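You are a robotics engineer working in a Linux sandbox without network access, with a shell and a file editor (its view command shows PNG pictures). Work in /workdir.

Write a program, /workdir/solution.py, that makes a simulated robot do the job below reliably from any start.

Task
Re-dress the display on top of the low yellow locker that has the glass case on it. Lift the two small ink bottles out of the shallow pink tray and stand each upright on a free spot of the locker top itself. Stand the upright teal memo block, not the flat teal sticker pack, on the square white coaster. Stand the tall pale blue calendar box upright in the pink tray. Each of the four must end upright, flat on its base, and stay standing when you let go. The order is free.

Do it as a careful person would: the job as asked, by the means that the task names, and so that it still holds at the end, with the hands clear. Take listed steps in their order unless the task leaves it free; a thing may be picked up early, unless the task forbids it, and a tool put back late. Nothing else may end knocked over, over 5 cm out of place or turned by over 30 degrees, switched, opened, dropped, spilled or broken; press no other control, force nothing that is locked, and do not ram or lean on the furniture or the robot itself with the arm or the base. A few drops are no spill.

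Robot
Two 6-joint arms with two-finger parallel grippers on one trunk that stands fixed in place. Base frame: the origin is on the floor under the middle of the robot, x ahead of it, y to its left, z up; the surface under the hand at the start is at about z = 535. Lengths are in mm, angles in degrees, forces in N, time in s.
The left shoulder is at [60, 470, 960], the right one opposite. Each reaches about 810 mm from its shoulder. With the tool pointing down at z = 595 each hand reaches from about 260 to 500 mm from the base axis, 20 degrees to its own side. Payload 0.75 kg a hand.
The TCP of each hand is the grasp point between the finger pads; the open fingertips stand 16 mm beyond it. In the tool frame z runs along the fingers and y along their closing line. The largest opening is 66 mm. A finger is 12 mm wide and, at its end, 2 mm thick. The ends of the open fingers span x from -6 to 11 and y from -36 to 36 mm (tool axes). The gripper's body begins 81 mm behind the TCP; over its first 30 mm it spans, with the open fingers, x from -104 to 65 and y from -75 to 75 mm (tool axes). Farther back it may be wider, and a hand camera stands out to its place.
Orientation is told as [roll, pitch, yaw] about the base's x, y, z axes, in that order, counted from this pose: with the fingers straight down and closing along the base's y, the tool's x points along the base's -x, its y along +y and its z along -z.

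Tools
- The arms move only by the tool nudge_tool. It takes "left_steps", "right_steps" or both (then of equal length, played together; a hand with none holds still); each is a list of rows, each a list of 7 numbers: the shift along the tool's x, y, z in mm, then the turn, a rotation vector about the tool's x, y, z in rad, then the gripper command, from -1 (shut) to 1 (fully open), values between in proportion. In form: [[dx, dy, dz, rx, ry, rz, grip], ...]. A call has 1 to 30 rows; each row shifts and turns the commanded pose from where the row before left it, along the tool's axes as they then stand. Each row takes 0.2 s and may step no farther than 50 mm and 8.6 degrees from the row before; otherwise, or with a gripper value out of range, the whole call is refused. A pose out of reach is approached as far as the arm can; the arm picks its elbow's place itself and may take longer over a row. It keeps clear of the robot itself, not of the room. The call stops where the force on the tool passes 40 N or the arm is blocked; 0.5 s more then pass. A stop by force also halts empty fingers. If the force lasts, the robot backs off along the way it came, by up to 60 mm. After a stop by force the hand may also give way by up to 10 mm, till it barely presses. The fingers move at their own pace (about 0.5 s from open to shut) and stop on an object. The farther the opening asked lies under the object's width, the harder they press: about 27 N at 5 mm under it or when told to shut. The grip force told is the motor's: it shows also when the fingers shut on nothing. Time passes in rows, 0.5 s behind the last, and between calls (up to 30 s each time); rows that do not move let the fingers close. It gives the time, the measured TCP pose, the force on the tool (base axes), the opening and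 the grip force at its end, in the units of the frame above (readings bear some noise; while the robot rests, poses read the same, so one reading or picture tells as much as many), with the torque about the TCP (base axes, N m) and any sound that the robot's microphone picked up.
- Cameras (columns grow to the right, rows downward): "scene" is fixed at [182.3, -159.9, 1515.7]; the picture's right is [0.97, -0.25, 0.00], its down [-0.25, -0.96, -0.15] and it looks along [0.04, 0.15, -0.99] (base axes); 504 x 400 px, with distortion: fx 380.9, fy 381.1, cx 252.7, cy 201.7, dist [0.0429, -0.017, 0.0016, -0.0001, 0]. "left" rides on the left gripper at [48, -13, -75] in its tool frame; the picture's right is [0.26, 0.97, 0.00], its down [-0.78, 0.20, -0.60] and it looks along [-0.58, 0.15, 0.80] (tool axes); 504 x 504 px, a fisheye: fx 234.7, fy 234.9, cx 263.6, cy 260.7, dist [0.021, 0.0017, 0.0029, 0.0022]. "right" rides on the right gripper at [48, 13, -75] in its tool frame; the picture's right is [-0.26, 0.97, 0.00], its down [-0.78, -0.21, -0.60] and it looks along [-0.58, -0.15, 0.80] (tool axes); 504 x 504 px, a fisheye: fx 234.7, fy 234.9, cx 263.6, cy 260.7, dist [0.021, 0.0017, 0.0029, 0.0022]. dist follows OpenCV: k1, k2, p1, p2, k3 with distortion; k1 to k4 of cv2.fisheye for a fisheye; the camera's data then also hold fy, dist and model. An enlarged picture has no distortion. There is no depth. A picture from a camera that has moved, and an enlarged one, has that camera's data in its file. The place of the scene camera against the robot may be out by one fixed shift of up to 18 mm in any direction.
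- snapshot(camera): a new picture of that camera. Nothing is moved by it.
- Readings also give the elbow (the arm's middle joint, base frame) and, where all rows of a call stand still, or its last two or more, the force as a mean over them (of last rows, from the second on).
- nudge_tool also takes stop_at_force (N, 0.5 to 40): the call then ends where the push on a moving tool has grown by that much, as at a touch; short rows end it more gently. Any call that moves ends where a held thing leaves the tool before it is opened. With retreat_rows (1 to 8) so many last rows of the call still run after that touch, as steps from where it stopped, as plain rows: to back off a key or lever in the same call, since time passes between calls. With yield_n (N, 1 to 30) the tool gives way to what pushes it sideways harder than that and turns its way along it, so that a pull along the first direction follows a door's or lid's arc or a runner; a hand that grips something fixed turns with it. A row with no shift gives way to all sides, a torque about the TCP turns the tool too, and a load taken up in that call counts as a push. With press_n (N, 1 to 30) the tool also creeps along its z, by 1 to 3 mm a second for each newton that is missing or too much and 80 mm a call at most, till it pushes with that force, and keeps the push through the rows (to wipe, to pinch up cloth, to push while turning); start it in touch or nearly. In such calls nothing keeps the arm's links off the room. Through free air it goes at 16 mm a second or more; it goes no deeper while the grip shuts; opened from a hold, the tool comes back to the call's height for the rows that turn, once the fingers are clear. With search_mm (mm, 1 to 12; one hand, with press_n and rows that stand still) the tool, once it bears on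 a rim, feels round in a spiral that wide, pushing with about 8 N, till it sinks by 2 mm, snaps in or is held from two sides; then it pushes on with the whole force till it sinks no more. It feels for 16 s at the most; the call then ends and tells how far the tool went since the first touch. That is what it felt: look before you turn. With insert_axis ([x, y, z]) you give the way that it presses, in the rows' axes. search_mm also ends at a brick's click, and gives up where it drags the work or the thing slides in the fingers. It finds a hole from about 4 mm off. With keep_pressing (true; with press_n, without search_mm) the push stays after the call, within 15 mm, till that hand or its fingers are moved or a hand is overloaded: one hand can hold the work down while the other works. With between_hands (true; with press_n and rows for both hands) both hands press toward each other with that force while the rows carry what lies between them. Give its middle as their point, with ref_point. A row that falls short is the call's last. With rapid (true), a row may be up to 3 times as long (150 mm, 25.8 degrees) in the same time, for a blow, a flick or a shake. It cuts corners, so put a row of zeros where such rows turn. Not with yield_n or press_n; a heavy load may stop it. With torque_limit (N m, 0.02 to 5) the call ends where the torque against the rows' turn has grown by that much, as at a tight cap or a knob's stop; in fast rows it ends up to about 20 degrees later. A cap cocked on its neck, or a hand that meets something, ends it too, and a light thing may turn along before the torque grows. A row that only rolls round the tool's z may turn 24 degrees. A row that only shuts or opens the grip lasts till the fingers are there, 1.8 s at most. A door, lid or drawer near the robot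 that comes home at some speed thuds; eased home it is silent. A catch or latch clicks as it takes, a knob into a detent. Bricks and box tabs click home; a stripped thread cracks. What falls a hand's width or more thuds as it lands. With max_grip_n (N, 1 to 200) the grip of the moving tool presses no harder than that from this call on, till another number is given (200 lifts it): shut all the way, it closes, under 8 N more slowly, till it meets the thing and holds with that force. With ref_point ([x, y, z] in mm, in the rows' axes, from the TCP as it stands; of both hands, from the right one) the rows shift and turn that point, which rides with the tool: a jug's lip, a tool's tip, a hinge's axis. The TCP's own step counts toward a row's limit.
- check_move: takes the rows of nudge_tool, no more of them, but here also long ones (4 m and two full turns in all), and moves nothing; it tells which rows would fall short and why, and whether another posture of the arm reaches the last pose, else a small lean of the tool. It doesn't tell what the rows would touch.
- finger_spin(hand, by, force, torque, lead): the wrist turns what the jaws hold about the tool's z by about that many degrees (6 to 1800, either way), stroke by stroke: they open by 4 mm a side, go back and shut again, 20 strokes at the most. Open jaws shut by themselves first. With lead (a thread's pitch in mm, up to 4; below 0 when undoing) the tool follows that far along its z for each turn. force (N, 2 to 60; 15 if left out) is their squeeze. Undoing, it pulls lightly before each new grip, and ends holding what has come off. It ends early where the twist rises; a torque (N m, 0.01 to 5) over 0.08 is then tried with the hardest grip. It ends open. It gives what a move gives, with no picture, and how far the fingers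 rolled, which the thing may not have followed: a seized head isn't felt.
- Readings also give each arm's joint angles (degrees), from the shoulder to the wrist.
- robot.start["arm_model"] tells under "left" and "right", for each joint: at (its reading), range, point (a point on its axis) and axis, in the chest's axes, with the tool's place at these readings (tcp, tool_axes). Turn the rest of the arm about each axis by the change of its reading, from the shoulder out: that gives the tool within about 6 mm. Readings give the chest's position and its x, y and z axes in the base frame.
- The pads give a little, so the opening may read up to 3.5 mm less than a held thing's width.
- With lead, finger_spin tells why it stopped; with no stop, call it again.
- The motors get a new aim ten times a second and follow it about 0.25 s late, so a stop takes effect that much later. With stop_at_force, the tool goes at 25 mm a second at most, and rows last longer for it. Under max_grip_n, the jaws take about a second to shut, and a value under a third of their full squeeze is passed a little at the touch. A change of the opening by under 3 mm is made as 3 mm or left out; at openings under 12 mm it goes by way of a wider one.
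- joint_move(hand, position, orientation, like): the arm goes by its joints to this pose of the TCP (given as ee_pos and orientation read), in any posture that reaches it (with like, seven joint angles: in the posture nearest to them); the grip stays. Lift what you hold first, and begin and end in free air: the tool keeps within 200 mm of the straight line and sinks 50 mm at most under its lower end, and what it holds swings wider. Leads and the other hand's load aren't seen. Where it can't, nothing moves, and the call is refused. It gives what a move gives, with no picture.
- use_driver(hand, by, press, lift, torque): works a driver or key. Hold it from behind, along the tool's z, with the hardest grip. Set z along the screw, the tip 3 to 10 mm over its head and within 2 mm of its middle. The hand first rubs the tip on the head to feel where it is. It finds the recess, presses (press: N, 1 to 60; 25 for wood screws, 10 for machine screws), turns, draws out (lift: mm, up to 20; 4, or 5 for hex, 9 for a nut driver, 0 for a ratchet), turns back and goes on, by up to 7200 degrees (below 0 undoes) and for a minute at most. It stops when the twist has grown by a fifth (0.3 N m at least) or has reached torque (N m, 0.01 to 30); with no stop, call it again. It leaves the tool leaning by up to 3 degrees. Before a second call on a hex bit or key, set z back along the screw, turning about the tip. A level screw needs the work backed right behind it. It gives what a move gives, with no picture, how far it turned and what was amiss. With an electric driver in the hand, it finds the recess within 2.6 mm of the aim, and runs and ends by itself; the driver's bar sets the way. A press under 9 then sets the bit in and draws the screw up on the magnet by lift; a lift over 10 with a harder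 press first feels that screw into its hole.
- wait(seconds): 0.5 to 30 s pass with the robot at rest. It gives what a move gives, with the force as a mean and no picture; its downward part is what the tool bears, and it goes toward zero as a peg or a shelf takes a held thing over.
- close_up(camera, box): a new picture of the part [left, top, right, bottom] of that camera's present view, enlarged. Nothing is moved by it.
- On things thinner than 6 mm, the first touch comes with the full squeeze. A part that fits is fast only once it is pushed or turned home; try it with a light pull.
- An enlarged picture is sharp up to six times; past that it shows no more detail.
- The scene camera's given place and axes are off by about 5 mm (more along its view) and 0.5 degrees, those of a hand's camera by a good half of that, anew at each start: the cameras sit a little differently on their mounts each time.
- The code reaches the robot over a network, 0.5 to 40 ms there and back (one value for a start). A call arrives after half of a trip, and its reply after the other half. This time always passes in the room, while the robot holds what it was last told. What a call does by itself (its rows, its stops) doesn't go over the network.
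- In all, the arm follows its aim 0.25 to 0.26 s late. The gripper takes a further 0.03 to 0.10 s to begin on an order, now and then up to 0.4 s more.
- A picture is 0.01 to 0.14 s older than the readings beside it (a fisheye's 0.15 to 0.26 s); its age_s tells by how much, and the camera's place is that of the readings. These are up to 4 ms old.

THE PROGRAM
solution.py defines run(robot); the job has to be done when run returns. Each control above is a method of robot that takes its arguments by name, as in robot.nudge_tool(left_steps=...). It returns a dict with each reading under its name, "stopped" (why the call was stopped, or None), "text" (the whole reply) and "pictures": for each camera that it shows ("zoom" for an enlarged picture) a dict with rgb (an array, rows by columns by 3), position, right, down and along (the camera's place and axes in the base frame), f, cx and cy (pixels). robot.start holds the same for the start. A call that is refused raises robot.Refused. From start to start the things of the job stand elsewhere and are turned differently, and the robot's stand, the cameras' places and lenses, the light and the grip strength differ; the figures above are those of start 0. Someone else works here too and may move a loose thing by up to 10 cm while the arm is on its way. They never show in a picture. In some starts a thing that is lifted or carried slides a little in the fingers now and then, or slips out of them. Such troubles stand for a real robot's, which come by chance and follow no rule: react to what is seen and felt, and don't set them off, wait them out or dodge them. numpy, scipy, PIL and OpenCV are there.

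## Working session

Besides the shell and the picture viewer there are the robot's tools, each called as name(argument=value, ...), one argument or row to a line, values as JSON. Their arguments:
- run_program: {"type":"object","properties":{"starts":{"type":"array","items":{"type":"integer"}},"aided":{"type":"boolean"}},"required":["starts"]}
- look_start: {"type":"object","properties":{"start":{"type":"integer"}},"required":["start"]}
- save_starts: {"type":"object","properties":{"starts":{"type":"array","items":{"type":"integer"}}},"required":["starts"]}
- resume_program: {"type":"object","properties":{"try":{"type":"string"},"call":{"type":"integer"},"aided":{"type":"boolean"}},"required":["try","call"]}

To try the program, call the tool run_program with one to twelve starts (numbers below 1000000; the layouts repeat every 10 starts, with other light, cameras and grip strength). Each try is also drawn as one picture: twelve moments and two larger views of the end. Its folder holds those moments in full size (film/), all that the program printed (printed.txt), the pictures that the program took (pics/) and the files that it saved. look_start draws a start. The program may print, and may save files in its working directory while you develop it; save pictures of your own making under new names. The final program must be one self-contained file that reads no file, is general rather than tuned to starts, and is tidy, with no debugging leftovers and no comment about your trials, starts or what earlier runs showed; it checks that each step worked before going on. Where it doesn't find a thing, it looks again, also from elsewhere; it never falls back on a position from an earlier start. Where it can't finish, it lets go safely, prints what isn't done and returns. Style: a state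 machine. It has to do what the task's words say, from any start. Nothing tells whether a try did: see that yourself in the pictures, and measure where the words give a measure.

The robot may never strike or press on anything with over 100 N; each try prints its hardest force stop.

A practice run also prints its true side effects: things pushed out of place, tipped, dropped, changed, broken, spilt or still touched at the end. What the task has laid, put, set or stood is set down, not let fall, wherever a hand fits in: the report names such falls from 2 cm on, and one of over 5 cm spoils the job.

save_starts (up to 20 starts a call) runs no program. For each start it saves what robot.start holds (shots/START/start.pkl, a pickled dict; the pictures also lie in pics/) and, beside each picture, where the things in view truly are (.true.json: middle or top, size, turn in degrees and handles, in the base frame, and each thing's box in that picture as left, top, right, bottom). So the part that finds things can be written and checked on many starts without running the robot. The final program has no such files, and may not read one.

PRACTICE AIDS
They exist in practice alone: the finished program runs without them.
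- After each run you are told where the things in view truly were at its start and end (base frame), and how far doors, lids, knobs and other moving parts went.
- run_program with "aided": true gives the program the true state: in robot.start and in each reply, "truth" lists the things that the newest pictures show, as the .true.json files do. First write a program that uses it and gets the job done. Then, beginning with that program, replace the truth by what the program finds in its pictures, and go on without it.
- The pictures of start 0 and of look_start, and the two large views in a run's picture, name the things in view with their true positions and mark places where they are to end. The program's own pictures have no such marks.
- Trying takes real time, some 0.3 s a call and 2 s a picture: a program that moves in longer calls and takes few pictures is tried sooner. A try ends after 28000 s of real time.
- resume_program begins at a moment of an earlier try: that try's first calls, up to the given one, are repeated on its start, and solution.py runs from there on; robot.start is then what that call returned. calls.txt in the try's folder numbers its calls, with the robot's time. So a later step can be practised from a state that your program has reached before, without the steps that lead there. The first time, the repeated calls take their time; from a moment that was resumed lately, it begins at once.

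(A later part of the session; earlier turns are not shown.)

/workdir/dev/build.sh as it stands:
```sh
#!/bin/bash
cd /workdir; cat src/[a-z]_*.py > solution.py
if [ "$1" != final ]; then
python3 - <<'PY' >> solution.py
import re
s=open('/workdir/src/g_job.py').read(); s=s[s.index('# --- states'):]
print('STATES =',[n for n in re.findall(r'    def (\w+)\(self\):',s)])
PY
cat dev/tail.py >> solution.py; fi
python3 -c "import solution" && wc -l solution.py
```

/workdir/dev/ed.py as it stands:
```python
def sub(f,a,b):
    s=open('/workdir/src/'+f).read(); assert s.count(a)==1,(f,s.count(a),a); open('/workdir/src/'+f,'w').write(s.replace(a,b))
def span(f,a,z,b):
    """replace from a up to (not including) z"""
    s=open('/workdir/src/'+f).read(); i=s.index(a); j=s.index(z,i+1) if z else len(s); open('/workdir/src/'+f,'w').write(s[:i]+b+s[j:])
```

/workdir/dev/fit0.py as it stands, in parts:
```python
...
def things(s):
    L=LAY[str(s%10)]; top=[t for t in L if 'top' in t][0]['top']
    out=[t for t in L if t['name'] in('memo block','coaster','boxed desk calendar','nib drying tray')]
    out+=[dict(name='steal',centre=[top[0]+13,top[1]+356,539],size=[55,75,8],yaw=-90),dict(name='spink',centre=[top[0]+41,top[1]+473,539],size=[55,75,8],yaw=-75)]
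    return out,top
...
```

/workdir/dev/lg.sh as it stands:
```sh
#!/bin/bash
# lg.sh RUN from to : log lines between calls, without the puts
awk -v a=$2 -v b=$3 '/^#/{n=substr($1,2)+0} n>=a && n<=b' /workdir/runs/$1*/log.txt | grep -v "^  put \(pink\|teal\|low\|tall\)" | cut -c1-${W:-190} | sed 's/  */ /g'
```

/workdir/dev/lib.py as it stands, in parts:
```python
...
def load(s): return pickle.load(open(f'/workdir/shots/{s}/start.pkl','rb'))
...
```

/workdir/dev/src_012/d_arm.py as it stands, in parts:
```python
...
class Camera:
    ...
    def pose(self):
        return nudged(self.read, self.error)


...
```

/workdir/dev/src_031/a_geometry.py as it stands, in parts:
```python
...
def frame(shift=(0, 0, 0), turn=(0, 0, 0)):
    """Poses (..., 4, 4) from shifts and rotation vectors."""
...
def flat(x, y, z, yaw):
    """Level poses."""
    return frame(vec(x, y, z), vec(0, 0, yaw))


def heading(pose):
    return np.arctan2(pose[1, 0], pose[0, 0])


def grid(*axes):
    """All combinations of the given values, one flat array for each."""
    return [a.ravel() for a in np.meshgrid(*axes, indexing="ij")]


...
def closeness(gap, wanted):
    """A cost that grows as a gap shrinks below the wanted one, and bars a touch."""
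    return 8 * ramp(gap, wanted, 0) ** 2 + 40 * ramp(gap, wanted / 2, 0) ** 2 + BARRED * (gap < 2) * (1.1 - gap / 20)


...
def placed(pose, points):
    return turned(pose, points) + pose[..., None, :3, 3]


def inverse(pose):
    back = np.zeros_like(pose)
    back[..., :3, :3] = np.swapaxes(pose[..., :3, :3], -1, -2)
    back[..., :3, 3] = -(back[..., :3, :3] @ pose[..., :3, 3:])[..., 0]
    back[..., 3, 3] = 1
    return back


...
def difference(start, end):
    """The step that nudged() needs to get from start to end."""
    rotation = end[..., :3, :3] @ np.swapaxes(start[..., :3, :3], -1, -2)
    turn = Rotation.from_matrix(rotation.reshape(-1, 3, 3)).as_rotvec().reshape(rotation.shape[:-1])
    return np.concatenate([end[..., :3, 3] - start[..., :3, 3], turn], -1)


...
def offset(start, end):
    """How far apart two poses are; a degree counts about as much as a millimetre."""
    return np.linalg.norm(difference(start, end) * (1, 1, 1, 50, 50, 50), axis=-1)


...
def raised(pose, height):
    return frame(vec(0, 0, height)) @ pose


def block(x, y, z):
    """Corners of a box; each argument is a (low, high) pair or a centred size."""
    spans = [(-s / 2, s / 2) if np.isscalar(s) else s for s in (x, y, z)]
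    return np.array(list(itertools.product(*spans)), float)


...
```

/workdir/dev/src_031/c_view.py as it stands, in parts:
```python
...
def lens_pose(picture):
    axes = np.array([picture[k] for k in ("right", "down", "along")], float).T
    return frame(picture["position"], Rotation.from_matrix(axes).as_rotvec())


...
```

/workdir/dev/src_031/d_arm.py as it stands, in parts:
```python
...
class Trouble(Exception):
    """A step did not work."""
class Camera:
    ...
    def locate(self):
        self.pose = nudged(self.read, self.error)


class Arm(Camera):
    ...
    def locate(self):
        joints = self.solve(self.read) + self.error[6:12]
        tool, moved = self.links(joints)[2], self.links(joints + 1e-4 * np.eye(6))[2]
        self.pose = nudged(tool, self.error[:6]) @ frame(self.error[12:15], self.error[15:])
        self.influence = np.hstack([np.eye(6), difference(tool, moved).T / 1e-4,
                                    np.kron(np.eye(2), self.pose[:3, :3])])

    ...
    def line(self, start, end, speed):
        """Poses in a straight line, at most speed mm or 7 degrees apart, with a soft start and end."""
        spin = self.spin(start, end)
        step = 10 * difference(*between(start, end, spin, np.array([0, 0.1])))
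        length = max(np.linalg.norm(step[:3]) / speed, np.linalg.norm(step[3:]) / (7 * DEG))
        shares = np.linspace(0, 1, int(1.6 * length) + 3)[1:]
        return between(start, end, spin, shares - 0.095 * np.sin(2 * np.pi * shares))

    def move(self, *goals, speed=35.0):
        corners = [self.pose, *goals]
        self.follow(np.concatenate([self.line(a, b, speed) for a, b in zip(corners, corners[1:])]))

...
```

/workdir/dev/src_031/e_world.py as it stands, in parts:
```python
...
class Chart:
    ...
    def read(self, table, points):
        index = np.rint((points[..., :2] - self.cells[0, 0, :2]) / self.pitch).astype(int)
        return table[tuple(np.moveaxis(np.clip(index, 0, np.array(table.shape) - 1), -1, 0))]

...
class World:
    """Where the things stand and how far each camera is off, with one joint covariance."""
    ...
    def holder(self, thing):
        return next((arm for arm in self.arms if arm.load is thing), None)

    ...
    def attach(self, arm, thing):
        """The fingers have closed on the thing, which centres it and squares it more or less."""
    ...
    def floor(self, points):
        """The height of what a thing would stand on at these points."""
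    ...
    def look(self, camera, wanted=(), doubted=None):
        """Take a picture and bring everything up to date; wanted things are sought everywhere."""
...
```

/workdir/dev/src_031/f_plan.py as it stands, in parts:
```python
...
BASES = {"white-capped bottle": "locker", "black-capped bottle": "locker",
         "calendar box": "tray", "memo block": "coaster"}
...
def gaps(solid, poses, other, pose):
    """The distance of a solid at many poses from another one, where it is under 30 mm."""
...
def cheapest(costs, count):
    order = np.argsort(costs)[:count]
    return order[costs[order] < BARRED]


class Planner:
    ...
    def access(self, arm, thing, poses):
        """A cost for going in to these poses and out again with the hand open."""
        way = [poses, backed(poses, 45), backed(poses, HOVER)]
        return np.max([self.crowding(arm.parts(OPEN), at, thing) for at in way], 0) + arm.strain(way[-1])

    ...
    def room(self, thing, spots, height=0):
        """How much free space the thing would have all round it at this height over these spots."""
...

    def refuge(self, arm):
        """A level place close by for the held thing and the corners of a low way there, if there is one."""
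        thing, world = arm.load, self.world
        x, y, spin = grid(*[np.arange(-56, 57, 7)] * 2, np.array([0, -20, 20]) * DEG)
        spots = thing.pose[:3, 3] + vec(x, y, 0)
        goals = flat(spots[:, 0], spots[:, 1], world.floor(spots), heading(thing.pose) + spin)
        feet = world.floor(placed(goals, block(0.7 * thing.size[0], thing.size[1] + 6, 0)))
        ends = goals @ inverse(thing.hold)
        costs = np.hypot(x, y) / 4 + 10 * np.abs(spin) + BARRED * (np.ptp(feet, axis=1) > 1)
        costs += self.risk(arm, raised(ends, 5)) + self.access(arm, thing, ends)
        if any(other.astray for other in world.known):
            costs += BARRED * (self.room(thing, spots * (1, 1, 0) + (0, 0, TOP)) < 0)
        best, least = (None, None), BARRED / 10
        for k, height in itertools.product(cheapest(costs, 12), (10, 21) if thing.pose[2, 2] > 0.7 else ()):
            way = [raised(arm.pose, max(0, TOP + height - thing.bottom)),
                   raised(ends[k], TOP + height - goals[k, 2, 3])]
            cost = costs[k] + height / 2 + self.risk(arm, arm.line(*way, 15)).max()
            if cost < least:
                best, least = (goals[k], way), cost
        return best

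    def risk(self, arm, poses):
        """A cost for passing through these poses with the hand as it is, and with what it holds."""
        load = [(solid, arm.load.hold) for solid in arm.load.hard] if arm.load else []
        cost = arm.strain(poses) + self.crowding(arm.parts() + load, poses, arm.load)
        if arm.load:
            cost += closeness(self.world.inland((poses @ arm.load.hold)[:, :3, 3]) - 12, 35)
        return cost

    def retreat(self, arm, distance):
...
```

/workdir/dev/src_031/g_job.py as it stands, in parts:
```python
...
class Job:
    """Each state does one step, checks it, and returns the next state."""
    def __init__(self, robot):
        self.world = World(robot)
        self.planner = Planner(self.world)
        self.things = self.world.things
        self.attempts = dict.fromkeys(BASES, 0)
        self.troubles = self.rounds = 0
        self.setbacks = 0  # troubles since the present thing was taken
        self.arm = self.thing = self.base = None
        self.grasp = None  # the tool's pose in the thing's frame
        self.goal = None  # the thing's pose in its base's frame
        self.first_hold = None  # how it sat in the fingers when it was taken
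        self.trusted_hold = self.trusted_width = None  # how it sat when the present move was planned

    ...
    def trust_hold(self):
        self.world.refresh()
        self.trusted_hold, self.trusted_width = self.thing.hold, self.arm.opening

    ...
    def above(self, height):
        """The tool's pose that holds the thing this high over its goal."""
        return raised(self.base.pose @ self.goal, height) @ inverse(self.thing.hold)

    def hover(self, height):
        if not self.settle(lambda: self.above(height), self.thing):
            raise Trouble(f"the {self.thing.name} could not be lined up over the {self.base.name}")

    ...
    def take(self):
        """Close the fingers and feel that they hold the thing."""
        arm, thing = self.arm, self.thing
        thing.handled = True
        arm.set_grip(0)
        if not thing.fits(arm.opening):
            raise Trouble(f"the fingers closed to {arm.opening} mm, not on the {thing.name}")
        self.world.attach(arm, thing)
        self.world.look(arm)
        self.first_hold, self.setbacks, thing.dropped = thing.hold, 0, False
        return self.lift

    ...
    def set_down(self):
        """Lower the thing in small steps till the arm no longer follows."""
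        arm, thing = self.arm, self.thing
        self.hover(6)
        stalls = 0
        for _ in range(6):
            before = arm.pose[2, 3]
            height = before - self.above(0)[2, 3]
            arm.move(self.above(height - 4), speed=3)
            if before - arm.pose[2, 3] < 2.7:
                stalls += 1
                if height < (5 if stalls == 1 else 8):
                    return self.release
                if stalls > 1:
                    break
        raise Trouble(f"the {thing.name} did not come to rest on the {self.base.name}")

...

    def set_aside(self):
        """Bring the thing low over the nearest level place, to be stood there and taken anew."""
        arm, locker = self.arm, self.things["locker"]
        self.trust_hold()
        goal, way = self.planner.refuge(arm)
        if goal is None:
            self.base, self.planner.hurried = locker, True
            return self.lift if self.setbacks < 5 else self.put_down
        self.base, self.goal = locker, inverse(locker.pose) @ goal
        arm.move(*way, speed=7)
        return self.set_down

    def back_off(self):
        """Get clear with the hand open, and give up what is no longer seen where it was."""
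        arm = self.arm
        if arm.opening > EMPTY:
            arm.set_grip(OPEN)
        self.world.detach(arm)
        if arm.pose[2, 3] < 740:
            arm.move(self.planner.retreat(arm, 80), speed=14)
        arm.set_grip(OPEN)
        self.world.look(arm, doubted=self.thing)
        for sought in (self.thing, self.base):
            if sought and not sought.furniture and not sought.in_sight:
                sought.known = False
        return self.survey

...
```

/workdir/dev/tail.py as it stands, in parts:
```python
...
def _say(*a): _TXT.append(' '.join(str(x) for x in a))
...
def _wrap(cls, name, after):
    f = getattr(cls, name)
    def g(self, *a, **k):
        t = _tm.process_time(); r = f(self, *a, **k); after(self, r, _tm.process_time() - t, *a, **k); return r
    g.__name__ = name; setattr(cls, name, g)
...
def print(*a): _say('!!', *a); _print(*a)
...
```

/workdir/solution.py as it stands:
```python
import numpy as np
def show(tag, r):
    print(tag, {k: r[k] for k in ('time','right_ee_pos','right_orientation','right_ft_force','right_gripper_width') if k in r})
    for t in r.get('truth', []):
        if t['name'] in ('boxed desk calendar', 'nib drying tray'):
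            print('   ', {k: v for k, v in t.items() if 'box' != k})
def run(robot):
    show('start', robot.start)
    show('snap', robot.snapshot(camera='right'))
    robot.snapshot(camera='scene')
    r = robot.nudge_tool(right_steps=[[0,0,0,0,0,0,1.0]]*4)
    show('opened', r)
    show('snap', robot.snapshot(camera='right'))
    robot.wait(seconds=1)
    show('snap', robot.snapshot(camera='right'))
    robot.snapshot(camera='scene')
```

resume_program(
  try="033_start40643",
  call=140,
  aided=true,
)

```text
start 40643: the program ran to its end; ended at 230 s after 7 calls; force stops 0; side effects: desk calendar is still touched; picture: runs/035_start40643/film.png
truly, at the start (base frame, mm): ink bottle middle [293.0, -82.0, 567.0], turned 95.0 degrees; near locker top top [420.0, -140.0, 535.0], turned -90.0 degrees; ink bottle middle [363.0, -76.0, 567.0], turned 95.0 degrees; memo block middle [556.0, 268.0, 585.0], turned -60.0 degrees; coaster middle [398.0, 67.0, 537.0], turned -93.0 degrees; boxed desk calendar middle [421.0, -223.0, 590.0], turned -171.0 degrees; nib drying tray middle [328.0, -79.0, 542.0], turned -175.0 degrees; wooden bookmark middle [520.0, 85.0, 640.0], turned -90.0 degrees; wooden bookmark middle [523.0, 85.0, 640.0], turned -90.0 degrees; wooden bookmark middle [526.0, 85.0, 640.0], turned -90.0 degrees; candy pouch middle [655.0, -212.0, 750.0], turned -91.0 degrees; display glass middle [510.0, 85.0, 600.0], turned 0.0 degrees; potted plant middle [723.0, 242.0, 767.0], turned 85.0 degrees; candy pouch middle [654.0, -84.0, 750.0], turned -89.0 degrees; wooden bookmark middle [569.0, -24.0, 633.0], turned -90.0 degrees; enamel pin box middle [410.0, -440.0, 554.0], turned -91.0 degrees
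truly, at the end (base frame, mm): ink bottle middle [478.0, -340.0, 563.0], turned 4.0 degrees; near locker top top [420.0, -140.0, 535.0], turned -90.0 degrees; ink bottle middle [336.0, -324.0, 563.0], turned 5.0 degrees; memo block middle [556.0, 268.0, 585.0], turned -60.0 degrees; coaster middle [398.0, 67.0, 537.0], turned -93.0 degrees; boxed desk calendar middle [333.0, -101.0, 598.0], turned -173.0 degrees; nib drying tray middle [326.0, -83.0, 542.0], turned -176.0 degrees; display glass middle [540.0, -24.0, 573.0], turned 0.0 degrees; wooden bookmark middle [569.0, -24.0, 633.0], turned -90.0 degrees; wooden bookmark middle [571.0, -24.0, 632.0], turned -90.0 degrees; wooden bookmark middle [574.0, -24.0, 633.0], turned -90.0 degrees; display glass middle [510.0, 85.0, 600.0], turned 0.0 degrees; wooden bookmark middle [520.0, 85.0, 640.0], turned -90.0 degrees; wooden bookmark middle [523.0, 85.0, 640.0], turned -90.0 degrees; wooden bookmark middle [526.0, 85.0, 640.0], turned -90.0 degrees; guest book middle [390.0, 500.0, 559.0], turned -86.0 degrees
truly, parts that move: glass display case lid turns from 0 (shut) to 100 (open) degrees: -0 at the start, -0 to -0 on the way, -0 at the end; near locker second door turns from 0 (shut) to 105 (open) degrees: 0 at the start, 0 to 0 on the way, 0 at the end; near locker third door turns from 0 (shut) to 105 (open) degrees: 0 at the start, 0 to 0 on the way, 0 at the end
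start {'time': 226.5, 'right_ee_pos': [318.7, -98.9, 639.1], 'right_orientation': [1.8, 8.2, 2.4], 'right_ft_force': [-9.8, -9.1, 23.6], 'right_gripper_width': 46.0}
    {'name': 'boxed desk calendar', 'centre': [328.0, -103.0, 601.0], 'size': [120.0, 45.0, 110.0], 'yaw': -175.0, 'tilt': 7, 'foot_top_z': [543.0, 658.0]}
    {'name': 'nib drying tray', 'centre': [326.0, -82.0, 542.0], 'size': [140.0, 110.0, 14.0], 'yaw': -176.0, 'tilt': 0, 'foot_top_z': [535.0, 549.0]}
snap {}
    {'name': 'boxed desk calendar', 'centre': [328.0, -103.0, 601.0], 'size': [120.0, 45.0, 110.0], 'yaw': -175.0, 'tilt': 7, 'foot_top_z': [543.0, 658.0]}
    {'name': 'nib drying tray', 'centre': [326.0, -82.0, 542.0], 'size': [140.0, 110.0, 14.0], 'yaw': -176.0, 'tilt': 0, 'foot_top_z': [535.0, 549.0]}
opened {'time': 228.1, 'right_ee_pos': [316.8, -104.2, 626.8], 'right_orientation': [1.1, 8.3, 2.8], 'right_ft_force': [1.7, 3.0, 3.2], 'right_gripper_width': 66.0}
    {'name': 'boxed desk calendar', 'centre': [332.0, -101.0, 598.0], 'size': [120.0, 45.0, 110.0], 'yaw': -173.0, 'tilt': 12, 'foot_top_z': [539.0, 657.0]}
    {'name': 'nib drying tray', 'centre': [326.0, -82.0, 542.0], 'size': [140.0, 110.0, 14.0], 'yaw': -176.0, 'tilt': 0, 'foot_top_z': [535.0, 549.0]}
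snap {}
    {'name': 'boxed desk calendar', 'centre': [332.0, -101.0, 598.0], 'size': [120.0, 45.0, 110.0], 'yaw': -173.0, 'tilt': 12, 'foot_top_z': [539.0, 657.0]}
    {'name': 'nib drying tray', 'centre': [326.0, -82.0, 542.0], 'size': [140.0, 110.0, 14.0], 'yaw': -176.0, 'tilt': 0, 'foot_top_z': [535.0, 549.0]}
snap {}
    {'name': 'boxed desk calendar', 'centre': [333.0, -101.0, 598.0], 'size': [120.0, 45.0, 110.0], 'yaw': -173.0, 'tilt': 13, 'foot_top_z': [539.0, 657.0]}
    {'name': 'nib drying tray', 'centre': [326.0, -83.0, 542.0], 'size': [140.0, 110.0, 14.0], 'yaw': -176.0, 'tilt': 0, 'foot_top_z': [535.0, 549.0]}
```

```bash
cd /workdir && cp dev/final_033.py solution.py && cat > dev/t_sd.py <<'E'
"""opening change and truth at each release"""
import pickle,glob,sys,re,numpy as np
np.set_printoptions(precision=1,suppress=True,linewidth=200)
A=[]
for run in sorted(r for g in sys.argv[1:] for r in glob.glob('/workdir/runs/'+g)):
    try: D=pickle.load(open(run+'/log.pkl','rb'))
    except Exception: continue
    L=D['log']; hist={'left':[],'right':[]}; lastlook=0
    for n,(name,k,r) in enumerate(L,1):
        if name=='snapshot':
            lastlook=n; continue
        if name!='nudge_tool': continue
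        h='left' if 'left_steps' in k else 'right'; g=k[h+'_steps'][-1][6]; H=hist[h]
        if H and H[-1][0]<0 and g>0 and H[-1][1][h+'_gripper_width']>10:
            held=[]
            for x in H[::-1]:
                if x[0]>=0: break
                held.append(x)
            w=[x[1][h+'_gripper_width'] for x in held]
            before=[x for x in held if x[2]<lastlook]
            if not before: continue
            p=held[0][1]
            tilt=[t.get('tilt',0) for t in p.get('truth',[]) if t['name']==('memo block' if w[0]<31.5 else 'boxed desk calendar' if w[0]>43.2 else '-')]
            A.append((int(run.split('/')[-1][:3]),int(run.split('start')[1]),n,w[0],w[0]-before[0][1][h+'_gripper_width'],w[0]-np.median(w),p[h+'_ft_force'][2],r[h+'_ee_pos'][2]-p[h+'_ee_pos'][2],tilt[0] if tilt else -1,len(held)-len(before)))
        H.append((g,r,n))
A=np.array(A)
for nm,m in(('bottle',(A[:,3]>31.5)&(A[:,3]<43.2)),('memo',A[:,3]<31.5),('cal',A[:,3]>43.2)):
    b=A[m]; print(nm,len(b),'dw',np.percentile(b[:,5],[0,50,90,97,100]),'F',np.percentile(b[:,6],[50,90,100]),'dz',np.percentile(b[:,7],[0,10,50]),'tilt',np.percentile(b[:,8],[50,90,100]))
    print(b[np.argsort(-b[:,5])[:4]])
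E
OMP_NUM_THREADS=1 python3 dev/t_sd.py '019*' '02*' '031*' '034*' 2>&1 | head -30; grep -l set_aside runs/0{19,2*,31}_*/log.txt | wc -l
```

```text
bottle 131 dw [-0.6  0.   0.   0.   0. ] F [14.5 18.2 30.8] dz [-6.  -3.8 -2. ] tilt [-1. -1. -1.]
[[19.  60.  37.  41.3  0.   0.  16.1 -2.  -1.   2. ]
 [19.  60.  66.  41.3  0.   0.  14.  -1.1 -1.   2. ]
 [19.  61.  49.  41.6  0.   0.  11.1 -0.9 -1.   2. ]
 [19.  61.  87.  33.4  0.   0.  17.7 -2.6 -1.   2. ]]
memo 66 dw [-0.4  0.   0.   0.   0. ] F [12.1 15.9 20.2] dz [-5.1 -3.4 -0.4] tilt [1.  1.5 3. ]
[[ 19.   60.  138.   29.5   0.    0.   12.6  -0.6   1.    2. ]
 [ 19.   61.  165.   29.4   0.    0.    8.2  -0.5   1.    2. ]
 [ 19.   62.  162.   29.6   0.    0.    7.8   0.4   1.    1. ]
 [ 19.   63.  151.   29.5   0.    0.   10.6  -2.    2.    2. ]]
cal 70 dw [-0.3  0.   0.   0.   0.9] F [10.9 14.1 31. ] dz [-18.2  -2.3  -0.6] tilt [ 0.  1. 38.]
[[ 21.   81.  190.   45.4   0.    0.9   9.1   0.1   2.    2. ]
 [ 19.   60.  104.   44.5   0.    0.   13.9  -0.5   0.    2. ]
 [ 19.   62.  121.   44.6   0.    0.   10.7  -1.3   0.    2. ]
 [ 19.   61.  124.   44.3   0.    0.   11.3   0.    0.    2. ]]
18
```

```bash
cd /workdir && cat > dev/t_lock.py <<'E'
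"""how far the locker's believed frame moves against the tray's between two hand pictures with a load"""
import pickle,glob,sys,numpy as np
np.set_printoptions(precision=1,suppress=True,linewidth=200)
A=[]
for run in sorted(r for g in sys.argv[1:] for r in glob.glob('/workdir/runs/'+g)):
    try: D=pickle.load(open(run+'/log.pkl','rb'))
    except Exception: continue
    P=[]
    for n,(name,k,r) in enumerate(D['log'],1):
        if name=='snapshot' and 'belief' in r and k['camera']!='scene':
            T=r['belief']['things']
            if 'tray' in T and 'locker' in T: P.append((np.linalg.inv(T['locker'][0])@T['tray'][0])[:2,3])
    P=np.array(P); d=np.linalg.norm(P[3:]-P[:-3],axis=1)[4:]
    A+=list(d)
print(len(A),np.percentile(A,[50,90,97,99,99.8]))
E
OMP_NUM_THREADS=1 python3 dev/t_lock.py '019*' '020*' '023*' '029*' '031*' | head
```

```text
2648 [0.4 1.  1.5 2.1 5.3]
```

```bash
cd /workdir && cat >> dev/t_sd.py <<'E'
for nm,m in(('memo',A[:,3]<31.5),('cal',A[:,3]>43.2)):
    print(nm,'widths at release',np.sort(A[m,3])[-6:],np.sort(A[m,3])[:3])
E
OMP_NUM_THREADS=1 python3 dev/t_sd.py '01[5-9]*' '02*' '031*' '034*' 2>&1 | tail -2; W=170 dev/lg.sh '021*81' 178 192 | head -24; cat dev/ed.py
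```

```text
memo widths at release [29.9 30.  30.2 30.3 30.4 30.4] [24.8 24.8 25. ]
cal widths at release [44.9 44.9 45.  45.1 45.2 45.4] [44.3 44.3 44.3]
#178 look r 1.0s [-12.3 11.2 -2.9 2.2 -2.4 -2. ] tra 0/43 mem 88/22 cal 40/64 tea 57/53 pin 31/61 tal 100/27 low 100/13 hold [ 8.4 10.2 82.7 1.7 -172.5 
#179 move r 4 [ 380. -113.4 625.2] err [ 0. 1.8 1.4 0.1 0.3 -0. ] F [ 2.7 6.8 31.5] w 45.4
#180 move r 4 [ 380. -113.4 622.6] err [ 0.5 1.1 0.9 0.2 -0.3 -0.1] F [ 0.8 6.9 32. ] w 45.4
!! set_down: the right arm stopped: stopped in row 3 (right hand): the force on the tool passed its limit at 40 N (the readings are from after the stop); the commanded po
== recover
== try_again
 put calendar box [ 380.8 -116. 538.9] yaw 164 up 1.00 
 put calendar box [ 378.1 -124.4 547.1] yaw 165 up 0.99 
 put calendar box [ 369.1 -111. 542.5] yaw 164 up 1.00 
 put calendar box [ 383.9 -105.2 550.7] yaw 162 up 0.99 
#183 look r 2.9s [-12.1 10.9 -2.7 2.2 -2.5 -2.1] tra 0/41 mem 87/20 cal 52/50 tea 57/53 pin 75/61 tal 100/27 low 100/11 hold [ 12.2 10.3 81.9 0.6 -169.5 
== set_aside
#184 move r 7 [ 384.6 -113.4 628.3] err [-2.5 -2.4 -3.3 -0.4 0.3 -0.1] F [-13.8 -11.5 7.3] w 45.4
== set_down
#185 move r 2 [ 384.6 -113.4 628.3] err [-0.7 -1.2 -2.6 -0.2 0.2 0. ] F [-4.3 -3.1 -8.1] w 45.4
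#186 move r 2 [ 384.6 -113.4 628.3] err [ 0.1 -0.8 -1. -0.1 0.1 0. ] F [ 14.9 12.2 -14.9] w 45.4
 put memo block [527.8 239.5 535.4] yaw 161 up 1.00 
#187 look r 0.5s [-12. 10.6 -3.2 2. -2.5 -2.2] tra 0/43 mem 22/22 cal 34/52 tea 57/53 pin 64/65 tal 100/27 low 100/11 hold [ 12.5 10.2 81.7 0.3 -169.1 
#188 move r 4 [ 384.8 -113.5 623.7] err [ 2. 2.1 3.2 0.2 -0.5 -0. ] F [-14.8 -10.7 6.5] w 45.4
#189 move r 4 [ 384.8 -113.5 622.9] err [ 0.3 0.4 1.4 -0. 0.1 -0. ] F [-13.7 -11.7 9.1] w 45.4
== release
 put calendar box [ 380.9 -115.1 539. ] yaw 164 up 1.00 
#191 move r 13 [ 401.3 -125.7 722.2] err [-0.8 -0.3 0.1 0.2 -0.2 0.2] F [13.5 10.8 -9.5] w 65.6
 put tray [345. -85. 535.] yaw 136 up 1.00 
def sub(f,a,b):
    s=open('/workdir/src/'+f).read(); assert s.count(a)==1,(f,s.count(a),a); open('/workdir/src/'+f,'w').write(s.replace(a,b))
def span(f,a,z,b):
    """replace from a up to (not including) z"""
    s=open('/workdir/src/'+f).read(); i=s.index(a); j=s.index(z,i+1) if z else len(s); open('/workdir/src/'+f,'w').write(s[:i]+b+s[j:])
```

```bash
cd /workdir && sed -e 's/w\[0\]-np.median(w)/w[0]-w[-1]/' dev/t_sd.py > /tmp/t.py && OMP_NUM_THREADS=1 python3 /tmp/t.py '019*' '02*' '031*' '034*' 2>&1 | sed -n '6,17p'
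python3 - <<'E'
exec(open('/workdir/dev/ed.py').read())
span('f_plan.py','    def refuge(self, arm):','    def risk(self','''    def refuge(self, arm):
        """A level place close by for the held thing, if there is one: base, goal and the corners of a low way."""
        thing, world = arm.load, self.world
        tray, home = world.things["tray"], world.things[BASES[thing.name]]
        x, y, spin = grid(*[np.arange(-56, 57, 7)] * 2, np.array([0, -20, 20]) * DEG)
        spots = thing.pose[:3, 3] + vec(x, y, 0)
        goals = flat(spots[:, 0], spots[:, 1], world.floor(spots), heading(thing.pose) + spin)
        feet = world.floor(placed(goals, block(0.7 * thing.size[0], thing.size[1] + 16, 0)))
        costs = BARRED * (np.ptp(feet, axis=1) > 1)
        for rim in tray.hard[1:] if tray.known else ():
            costs += closeness(gaps(thing.solids[0], goals, rim, tray.pose) - 4, 16)
        if home.known and not home.furniture:  # its own place may be about as near
            own = self.goals(arm, thing, home)[0]
            goals, costs = np.concatenate([goals, own]), np.r_[costs, BARRED * (offset(thing.pose, own) > 90) - 6]
        steps, ends = difference(thing.pose, goals), goals @ inverse(thing.hold)
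        costs += np.linalg.norm(steps[:, :2], axis=1) / 4 + 10 * np.abs(steps[:, 5])
        costs += self.risk(arm, raised(ends, 5)) + self.access(arm, thing, ends)
        if any(other.astray for other in world.known):
            costs += BARRED * (self.room(thing, vec(goals[:, 0, 3], goals[:, 1, 3], TOP)) < 0)
        best, least = None, BARRED / 10
        for k, height in itertools.product(cheapest(costs, 12), (10, 21) if thing.pose[2, 2] > 0.7 else ()):
            way = [raised(arm.pose, max(0, TOP + height - thing.bottom)),
                   raised(ends[k], TOP + height - goals[k, 2, 3])]
            cost = costs[k] + height / 2 + self.risk(arm, arm.line(*way, 15)).max()
            if cost < least:
                best, least = (world.things["locker"] if k < len(spots) else home, goals[k], way), cost
        return best

''')
span('g_job.py','    def set_aside(self):','    def back_off(self','''    def set_aside(self):
        """Bring the thing low over the nearest level place, to be stood there and taken anew if need be."""
        self.trust_hold()
        refuge = self.planner.refuge(self.arm)
        if not refuge:
            self.base, self.planner.hurried = self.things["locker"], True
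            return self.lift if self.setbacks < 5 else self.put_down
        self.base, goal, way = refuge
        self.goal = inverse(self.base.pose) @ goal
        self.arm.move(*way, speed=7)
        if not self.base.furniture:
            self.hover(18)
        return self.set_down

''')
sub('g_job.py','''        self.first_hold = None  # how it sat in the fingers when it was taken
''','''        self.first_hold = self.first_width = None  # how it sat in the fingers when it was taken
''')
sub('g_job.py','''        self.first_hold, self.setbacks, thing.dropped = thing.hold, 0, False
''','''        self.first_hold, self.first_width = thing.hold, arm.opening
        self.setbacks, thing.dropped = 0, False
''')
sub('g_job.py','''            arm.move(self.above(height - 4), speed=3)
''','''            arm.move(self.above(height - 4), speed=3)
            if not thing.small and arm.opening > self.first_width + 0.7:
                raise Trouble(f"the {thing.name} pries the fingers apart, so it is not level")
''')
E
sed -i 's/    def refuge/    def refuge/' src/f_plan.py; grep -n refuge dev/*.py | grep -v final_ | head
```

```text
memo 66 dw [-8.4  0.   0.   0.   0. ] F [12.1 15.9 20.2] dz [-5.1 -3.4 -0.4] tilt [1.  1.5 3. ]
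[[ 19.   60.  138.   29.5   0.    0.   12.6  -0.6   1.    2. ]
 [ 19.   61.  165.   29.4   0.    0.    8.2  -0.5   1.    2. ]
 [ 19.   62.  162.   29.6   0.    0.    7.8   0.4   1.    1. ]
 [ 19.   63.  151.   29.5   0.    0.   10.6  -2.    2.    2. ]]
cal 70 dw [-1.1  0.   0.   0.1  0.9] F [10.9 14.1 31. ] dz [-18.2  -2.3  -0.6] tilt [ 0.  1. 38.]
[[  21.    81.   190.    45.4    0.     0.9    9.1    0.1    2.     2. ]
 [  22.    83.   142.    44.9    0.     0.4    8.7   -1.     2.     2. ]
 [  31.  1082.   104.    44.5    0.     0.1   11.3   -1.7    0.     2. ]
 [  19.    62.   121.    44.6    0.     0.    10.7   -1.3    0.     2. ]]
memo widths at release [29.7 30.  30.2 30.3 30.4 30.4] [24.8 24.8 29.2]
cal widths at release [44.9 44.9 45.  45.1 45.2 45.4] [44.3 44.3 44.3]
```

```bash
cd /workdir && cat > solution.py <<'E'
def show(tag, r):
    print(tag, r['right_ee_pos'], r['right_gripper_width'], [(t['centre'], t['tilt']) for t in r.get('truth', []) if t['name'] == 'boxed desk calendar'])
def run(robot):
    show('start', robot.start)
    show('shut', robot.nudge_tool(right_steps=[[0,0,0,0,0,0,-1.0]]*4))
    for k in range(4):
        show('up', robot.nudge_tool(right_steps=[[0,0,-4,0,0,0,-1.0]]*3+[[0,0,0,0,0,0,-1.0]]*2))
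E
```

```text
(no output)
```

resume_program(
  try="033_start40643",
  call=140,
  aided=true,
)

```text
start 40643: the program ran to its end; ended at 234 s after 5 calls; force stops 0; side effects: desk calendar is still touched; picture: runs/036_start40643/film.png
truly, at the start (base frame, mm): ink bottle middle [293.0, -82.0, 567.0], turned 95.0 degrees; near locker top top [420.0, -140.0, 535.0], turned -90.0 degrees; ink bottle middle [363.0, -76.0, 567.0], turned 95.0 degrees; memo block middle [556.0, 268.0, 585.0], turned -60.0 degrees; coaster middle [398.0, 67.0, 537.0], turned -93.0 degrees; boxed desk calendar middle [421.0, -223.0, 590.0], turned -171.0 degrees; nib drying tray middle [328.0, -79.0, 542.0], turned -175.0 degrees; wooden bookmark middle [520.0, 85.0, 640.0], turned -90.0 degrees; wooden bookmark middle [523.0, 85.0, 640.0], turned -90.0 degrees; wooden bookmark middle [526.0, 85.0, 640.0], turned -90.0 degrees; candy pouch middle [655.0, -212.0, 750.0], turned -91.0 degrees; display glass middle [510.0, 85.0, 600.0], turned 0.0 degrees; potted plant middle [723.0, 242.0, 767.0], turned 85.0 degrees; candy pouch middle [654.0, -84.0, 750.0], turned -89.0 degrees; wooden bookmark middle [569.0, -24.0, 633.0], turned -90.0 degrees; enamel pin box middle [410.0, -440.0, 554.0], turned -91.0 degrees
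truly, at the end (base frame, mm): ink bottle middle [478.0, -340.0, 563.0], turned 4.0 degrees; near locker top top [420.0, -140.0, 535.0], turned -90.0 degrees; ink bottle middle [336.0, -324.0, 563.0], turned 5.0 degrees; memo block middle [556.0, 268.0, 585.0], turned -60.0 degrees; coaster middle [398.0, 67.0, 537.0], turned -93.0 degrees; boxed desk calendar middle [327.0, -117.0, 618.0], turned -174.0 degrees; nib drying tray middle [325.0, -83.0, 542.0], turned -175.0 degrees; display glass middle [540.0, -24.0, 573.0], turned 0.0 degrees; wooden bookmark middle [569.0, -24.0, 633.0], turned -90.0 degrees; wooden bookmark middle [571.0, -24.0, 632.0], turned -90.0 degrees; wooden bookmark middle [574.0, -24.0, 633.0], turned -90.0 degrees; display glass middle [510.0, 85.0, 600.0], turned 0.0 degrees; wooden bookmark middle [520.0, 85.0, 640.0], turned -90.0 degrees; wooden bookmark middle [523.0, 85.0, 640.0], turned -90.0 degrees; wooden bookmark middle [526.0, 85.0, 640.0], turned -90.0 degrees; guest book middle [390.0, 500.0, 559.0], turned -86.0 degrees
start [318.7, -98.9, 639.1] 46.0 [([328.0, -103.0, 601.0], 7)]
shut [318.9, -98.8, 639.0] 46.0 [([328.0, -103.0, 601.0], 7)]
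up [318.9, -99.4, 639.2] 45.9 [([328.0, -103.0, 601.0], 7)]
up [317.9, -107.3, 640.2] 45.1 [([327.0, -111.0, 602.0], 5)]
up [316.3, -112.6, 644.5] 45.0 [([325.0, -117.0, 607.0], 6)]
up [318.1, -112.9, 656.2] 45.0 [([327.0, -117.0, 618.0], 6)]
```

```bash
cd /workdir && dev/build.sh final >/dev/null && cat > dev/t_rep33.py <<'E'
import pickle,json,sys,numpy as np
from PIL import Image
sys.path.insert(0,'/workdir')
from solution import *
np.set_printoptions(precision=1,suppress=True,linewidth=200)
D=np.array([1,1,1,1/DEG,1/DEG,1/DEG])
st=pickle.load(open('/workdir/runs/034_start40643/log.pkl','rb'))['start']
def pic(n,c):
    b='/workdir/runs/033_start40643/pics/%03d_%s'%(n,c); p=json.load(open(b+'.json')); p['rgb']=np.array(Image.open(b+'.png').convert('RGB')); return p
class R:
    start=st
    def snapshot(s,camera): return {'pictures':{camera:s.p}}
r=R(); w=World(r); L,A=w.arms
for a in w.arms: a.read=frame((300,450*a.side,850))@TOOL_DOWN; a.locate()
r.p=pic(4,'scene'); w.look(w.scene,w.things.values())
cal=w.things['calendar box']; tray=w.things['tray']
def go(n,opening,doubted=None):
    r.p=pic(n,'right'); A.read=lens_pose(r.p)@inverse(A.mount); A.opening=opening; A.locate(); 
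    if n==133: w.attach(A,cal)
    w.look(A,doubted=doubted)
    if n>=131: print(n,'read rpy',Rotation.from_matrix((A.read@TOOL_DOWN)[:3,:3]).as_euler('xyz',degrees=True),A.read[:3,3],'| cal in tray',difference(np.eye(4),inverse(tray.pose)@cal.pose)*D,'hold',difference(np.eye(4),cal.hold@frame(turn=(0,np.pi,0)))*D if cal.hold is not None else '', '%d/%d'%(cal.sighting*100,cal.visible*100),'tray %d/%d'%(tray.sighting*100,tray.visible*100))
for n in (7,10,12): go(n,66)
for t in w.things.values():
    if t.small: t.known=False
for n in (124,126,129,131): go(n,66,cal)
for n in (133,136,139,141,143,145,147): go(n,44.5)
for n in (155,162,165): go(n,45.5)
E
OMP_NUM_THREADS=1 python3 dev/t_rep33.py 2>&1 | head -20
```

```text
131 read rpy [1.5 6.7 5.6] [ 415.1 -223.3  618.3] | cal in tray [  81.6 -151.2   -0.7    0.3   -0.1    4.6] hold  92/83 tray 100/39
133 read rpy [1.6 6.6 5.8] [ 415.4 -222.5  618.4] | cal in tray [  81.4 -151.    -0.6    0.1    0.1    4.4] hold [-7.   0.2 79.8  0.1 -5.6 -0.1] 83/40 tray 100/39
136 read rpy [1.5 6.6 5.8] [ 413.8 -223.6  647.6] | cal in tray [  79.9 -152.4   28.5   -0.2    0.1    4.4] hold [-7.   0.1 79.8  0.1 -5.6 -0.1] 81/36 tray 100/52
139 read rpy [1.6 6.9 5.2] [ 391.5 -194.4  647.9] | cal in tray [  60.1 -122.2   28.9    0.     0.3    3.8] hold [-7.   0.  79.8  0.1 -5.6 -0.1] 100/36 tray 100/62
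141 read rpy [1.2 6.4 3.4] [ 369.5 -162.3  647.9] | cal in tray [ 42.2 -89.1  28.9  -0.3  -0.4   2.1] hold [-7.2  0.2 79.7  0.1 -5.7 -0.1] 100/36 tray 100/31
143 read rpy [1.  6.9 2.6] [ 347.3 -131.7  648.6] | cal in tray [ 22.3 -56.9  29.4  -0.4  -0.1   1.2] hold [-7.1  0.2 79.8  0.  -5.7 -0.1] 91/40 tray 93/32
145 read rpy [1.  7.  1.7] [ 324.6 -102.3  649.1] | cal in tray [  5.1 -23.6  14.8   0.6  -0.6  -0. ] hold [-11.3   2.9  94.2  -1.   -6.3   0.2] 94/63 tray 90/23
147 read rpy [1.  7.  1.8] [ 324.5 -101.8  649. ] | cal in tray [  5.6 -24.6  14.4  -0.1  -1.    0. ] hold [-12.    1.5  94.4  -0.2  -6.6   0.2] 95/66 tray 90/23
155 read rpy [1.4 7.9 1.9] [320.2 -99.9 647. ] | cal in tray [ -0.3 -22.9  12.2  -0.5   0.2   0.2] hold [-11.4  -0.   94.7   0.8  -6.2  -0.1] 94/63 tray 100/23
162 read rpy [1.4 8.2 1.6] [ 316.8 -105.2  641.8] | cal in tray [ -4.6 -27.9   7.7  -0.5   0.2  -0.8] hold [-11.8  -0.2  93.9   0.7  -6.7   0.5] 33/60 tray 10/21
165 read rpy [1.9 8.1 2.4] [ 319.7 -102.3  643.8] | cal in tray [ -0.9 -23.3  10.9   0.2   0.1  -0.6] hold [-11.8  -0.2  92.9   0.6  -6.7   0.9] 55/60 tray 63/23
```

```bash
cd /workdir && python3 - <<'E'
exec(open('/workdir/dev/ed.py').read())
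sub('g_job.py','''        self.first_hold = self.first_width = None  # how it sat in the fingers when it was taken
''','''        self.first_hold = None  # how it sat in the fingers when it was taken
''')
sub('g_job.py','''        self.first_hold, self.first_width = thing.hold, arm.opening
        self.setbacks, thing.dropped = 0, False
''','''        self.first_hold, self.setbacks, thing.dropped = thing.hold, 0, False
''')
sub('g_job.py','self.first_width + 0.7','self.trusted_width + 0.7')
sub('g_job.py','''        self.trust_hold()
        refuge = self.planner.refuge(self.arm)
''','''        refuge = self.planner.refuge(self.arm)
''')
sub('g_job.py','''        self.arm.move(*way, speed=7)
        if not self.base.furniture:
''','''        self.arm.move(*way, speed=7)
        self.trust_hold()
        if not self.base.furniture:
''')
E
cat > dev/aside.py <<'E'

# ======================= practice harness: pretend a far slide, once per thing =======================
import random as _rnd
_conf = Job.confirm; _done = set(); _R = _rnd.SystemRandom(); _at = {}
def _confirm(self, thing):
    _conf(self, thing)
    if self.world.holder(thing) and thing.name not in _done and thing.bottom > TOP + 24:
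        home = self.things[BASES[thing.name]]
        near = _at.setdefault(thing.name, _R.choice((35, 60, 90)))
        if (_R.random() < 0.5 if thing.small else np.linalg.norm((thing.pose - home.pose)[:2, 3]) < near):
            _done.add(thing.name); self.first_hold = frame((0, 0, -20)) @ self.first_hold
            raise Trouble('PRETEND %s %s' % (thing.name[:5], '' if thing.small else (inverse(home.pose) @ thing.pose)[:2, 3].round()))
Job.confirm = _confirm
_wrap(Planner, 'refuge', lambda p, r, dt, arm: _say('  refuge %.1fs' % dt, *([r[0].name, 'step', difference(arm.load.pose, r[1]) * _D, 'in tray', (inverse(p.world.things['tray'].pose) @ r[1])[:3, 3]] if r else ['none'])))
E
dev/build.sh && cat dev/aside.py >> solution.py && python3 -c "import solution" && awk 'length>120' src/*.py | wc -l
```

```text
1875 solution.py
0
```

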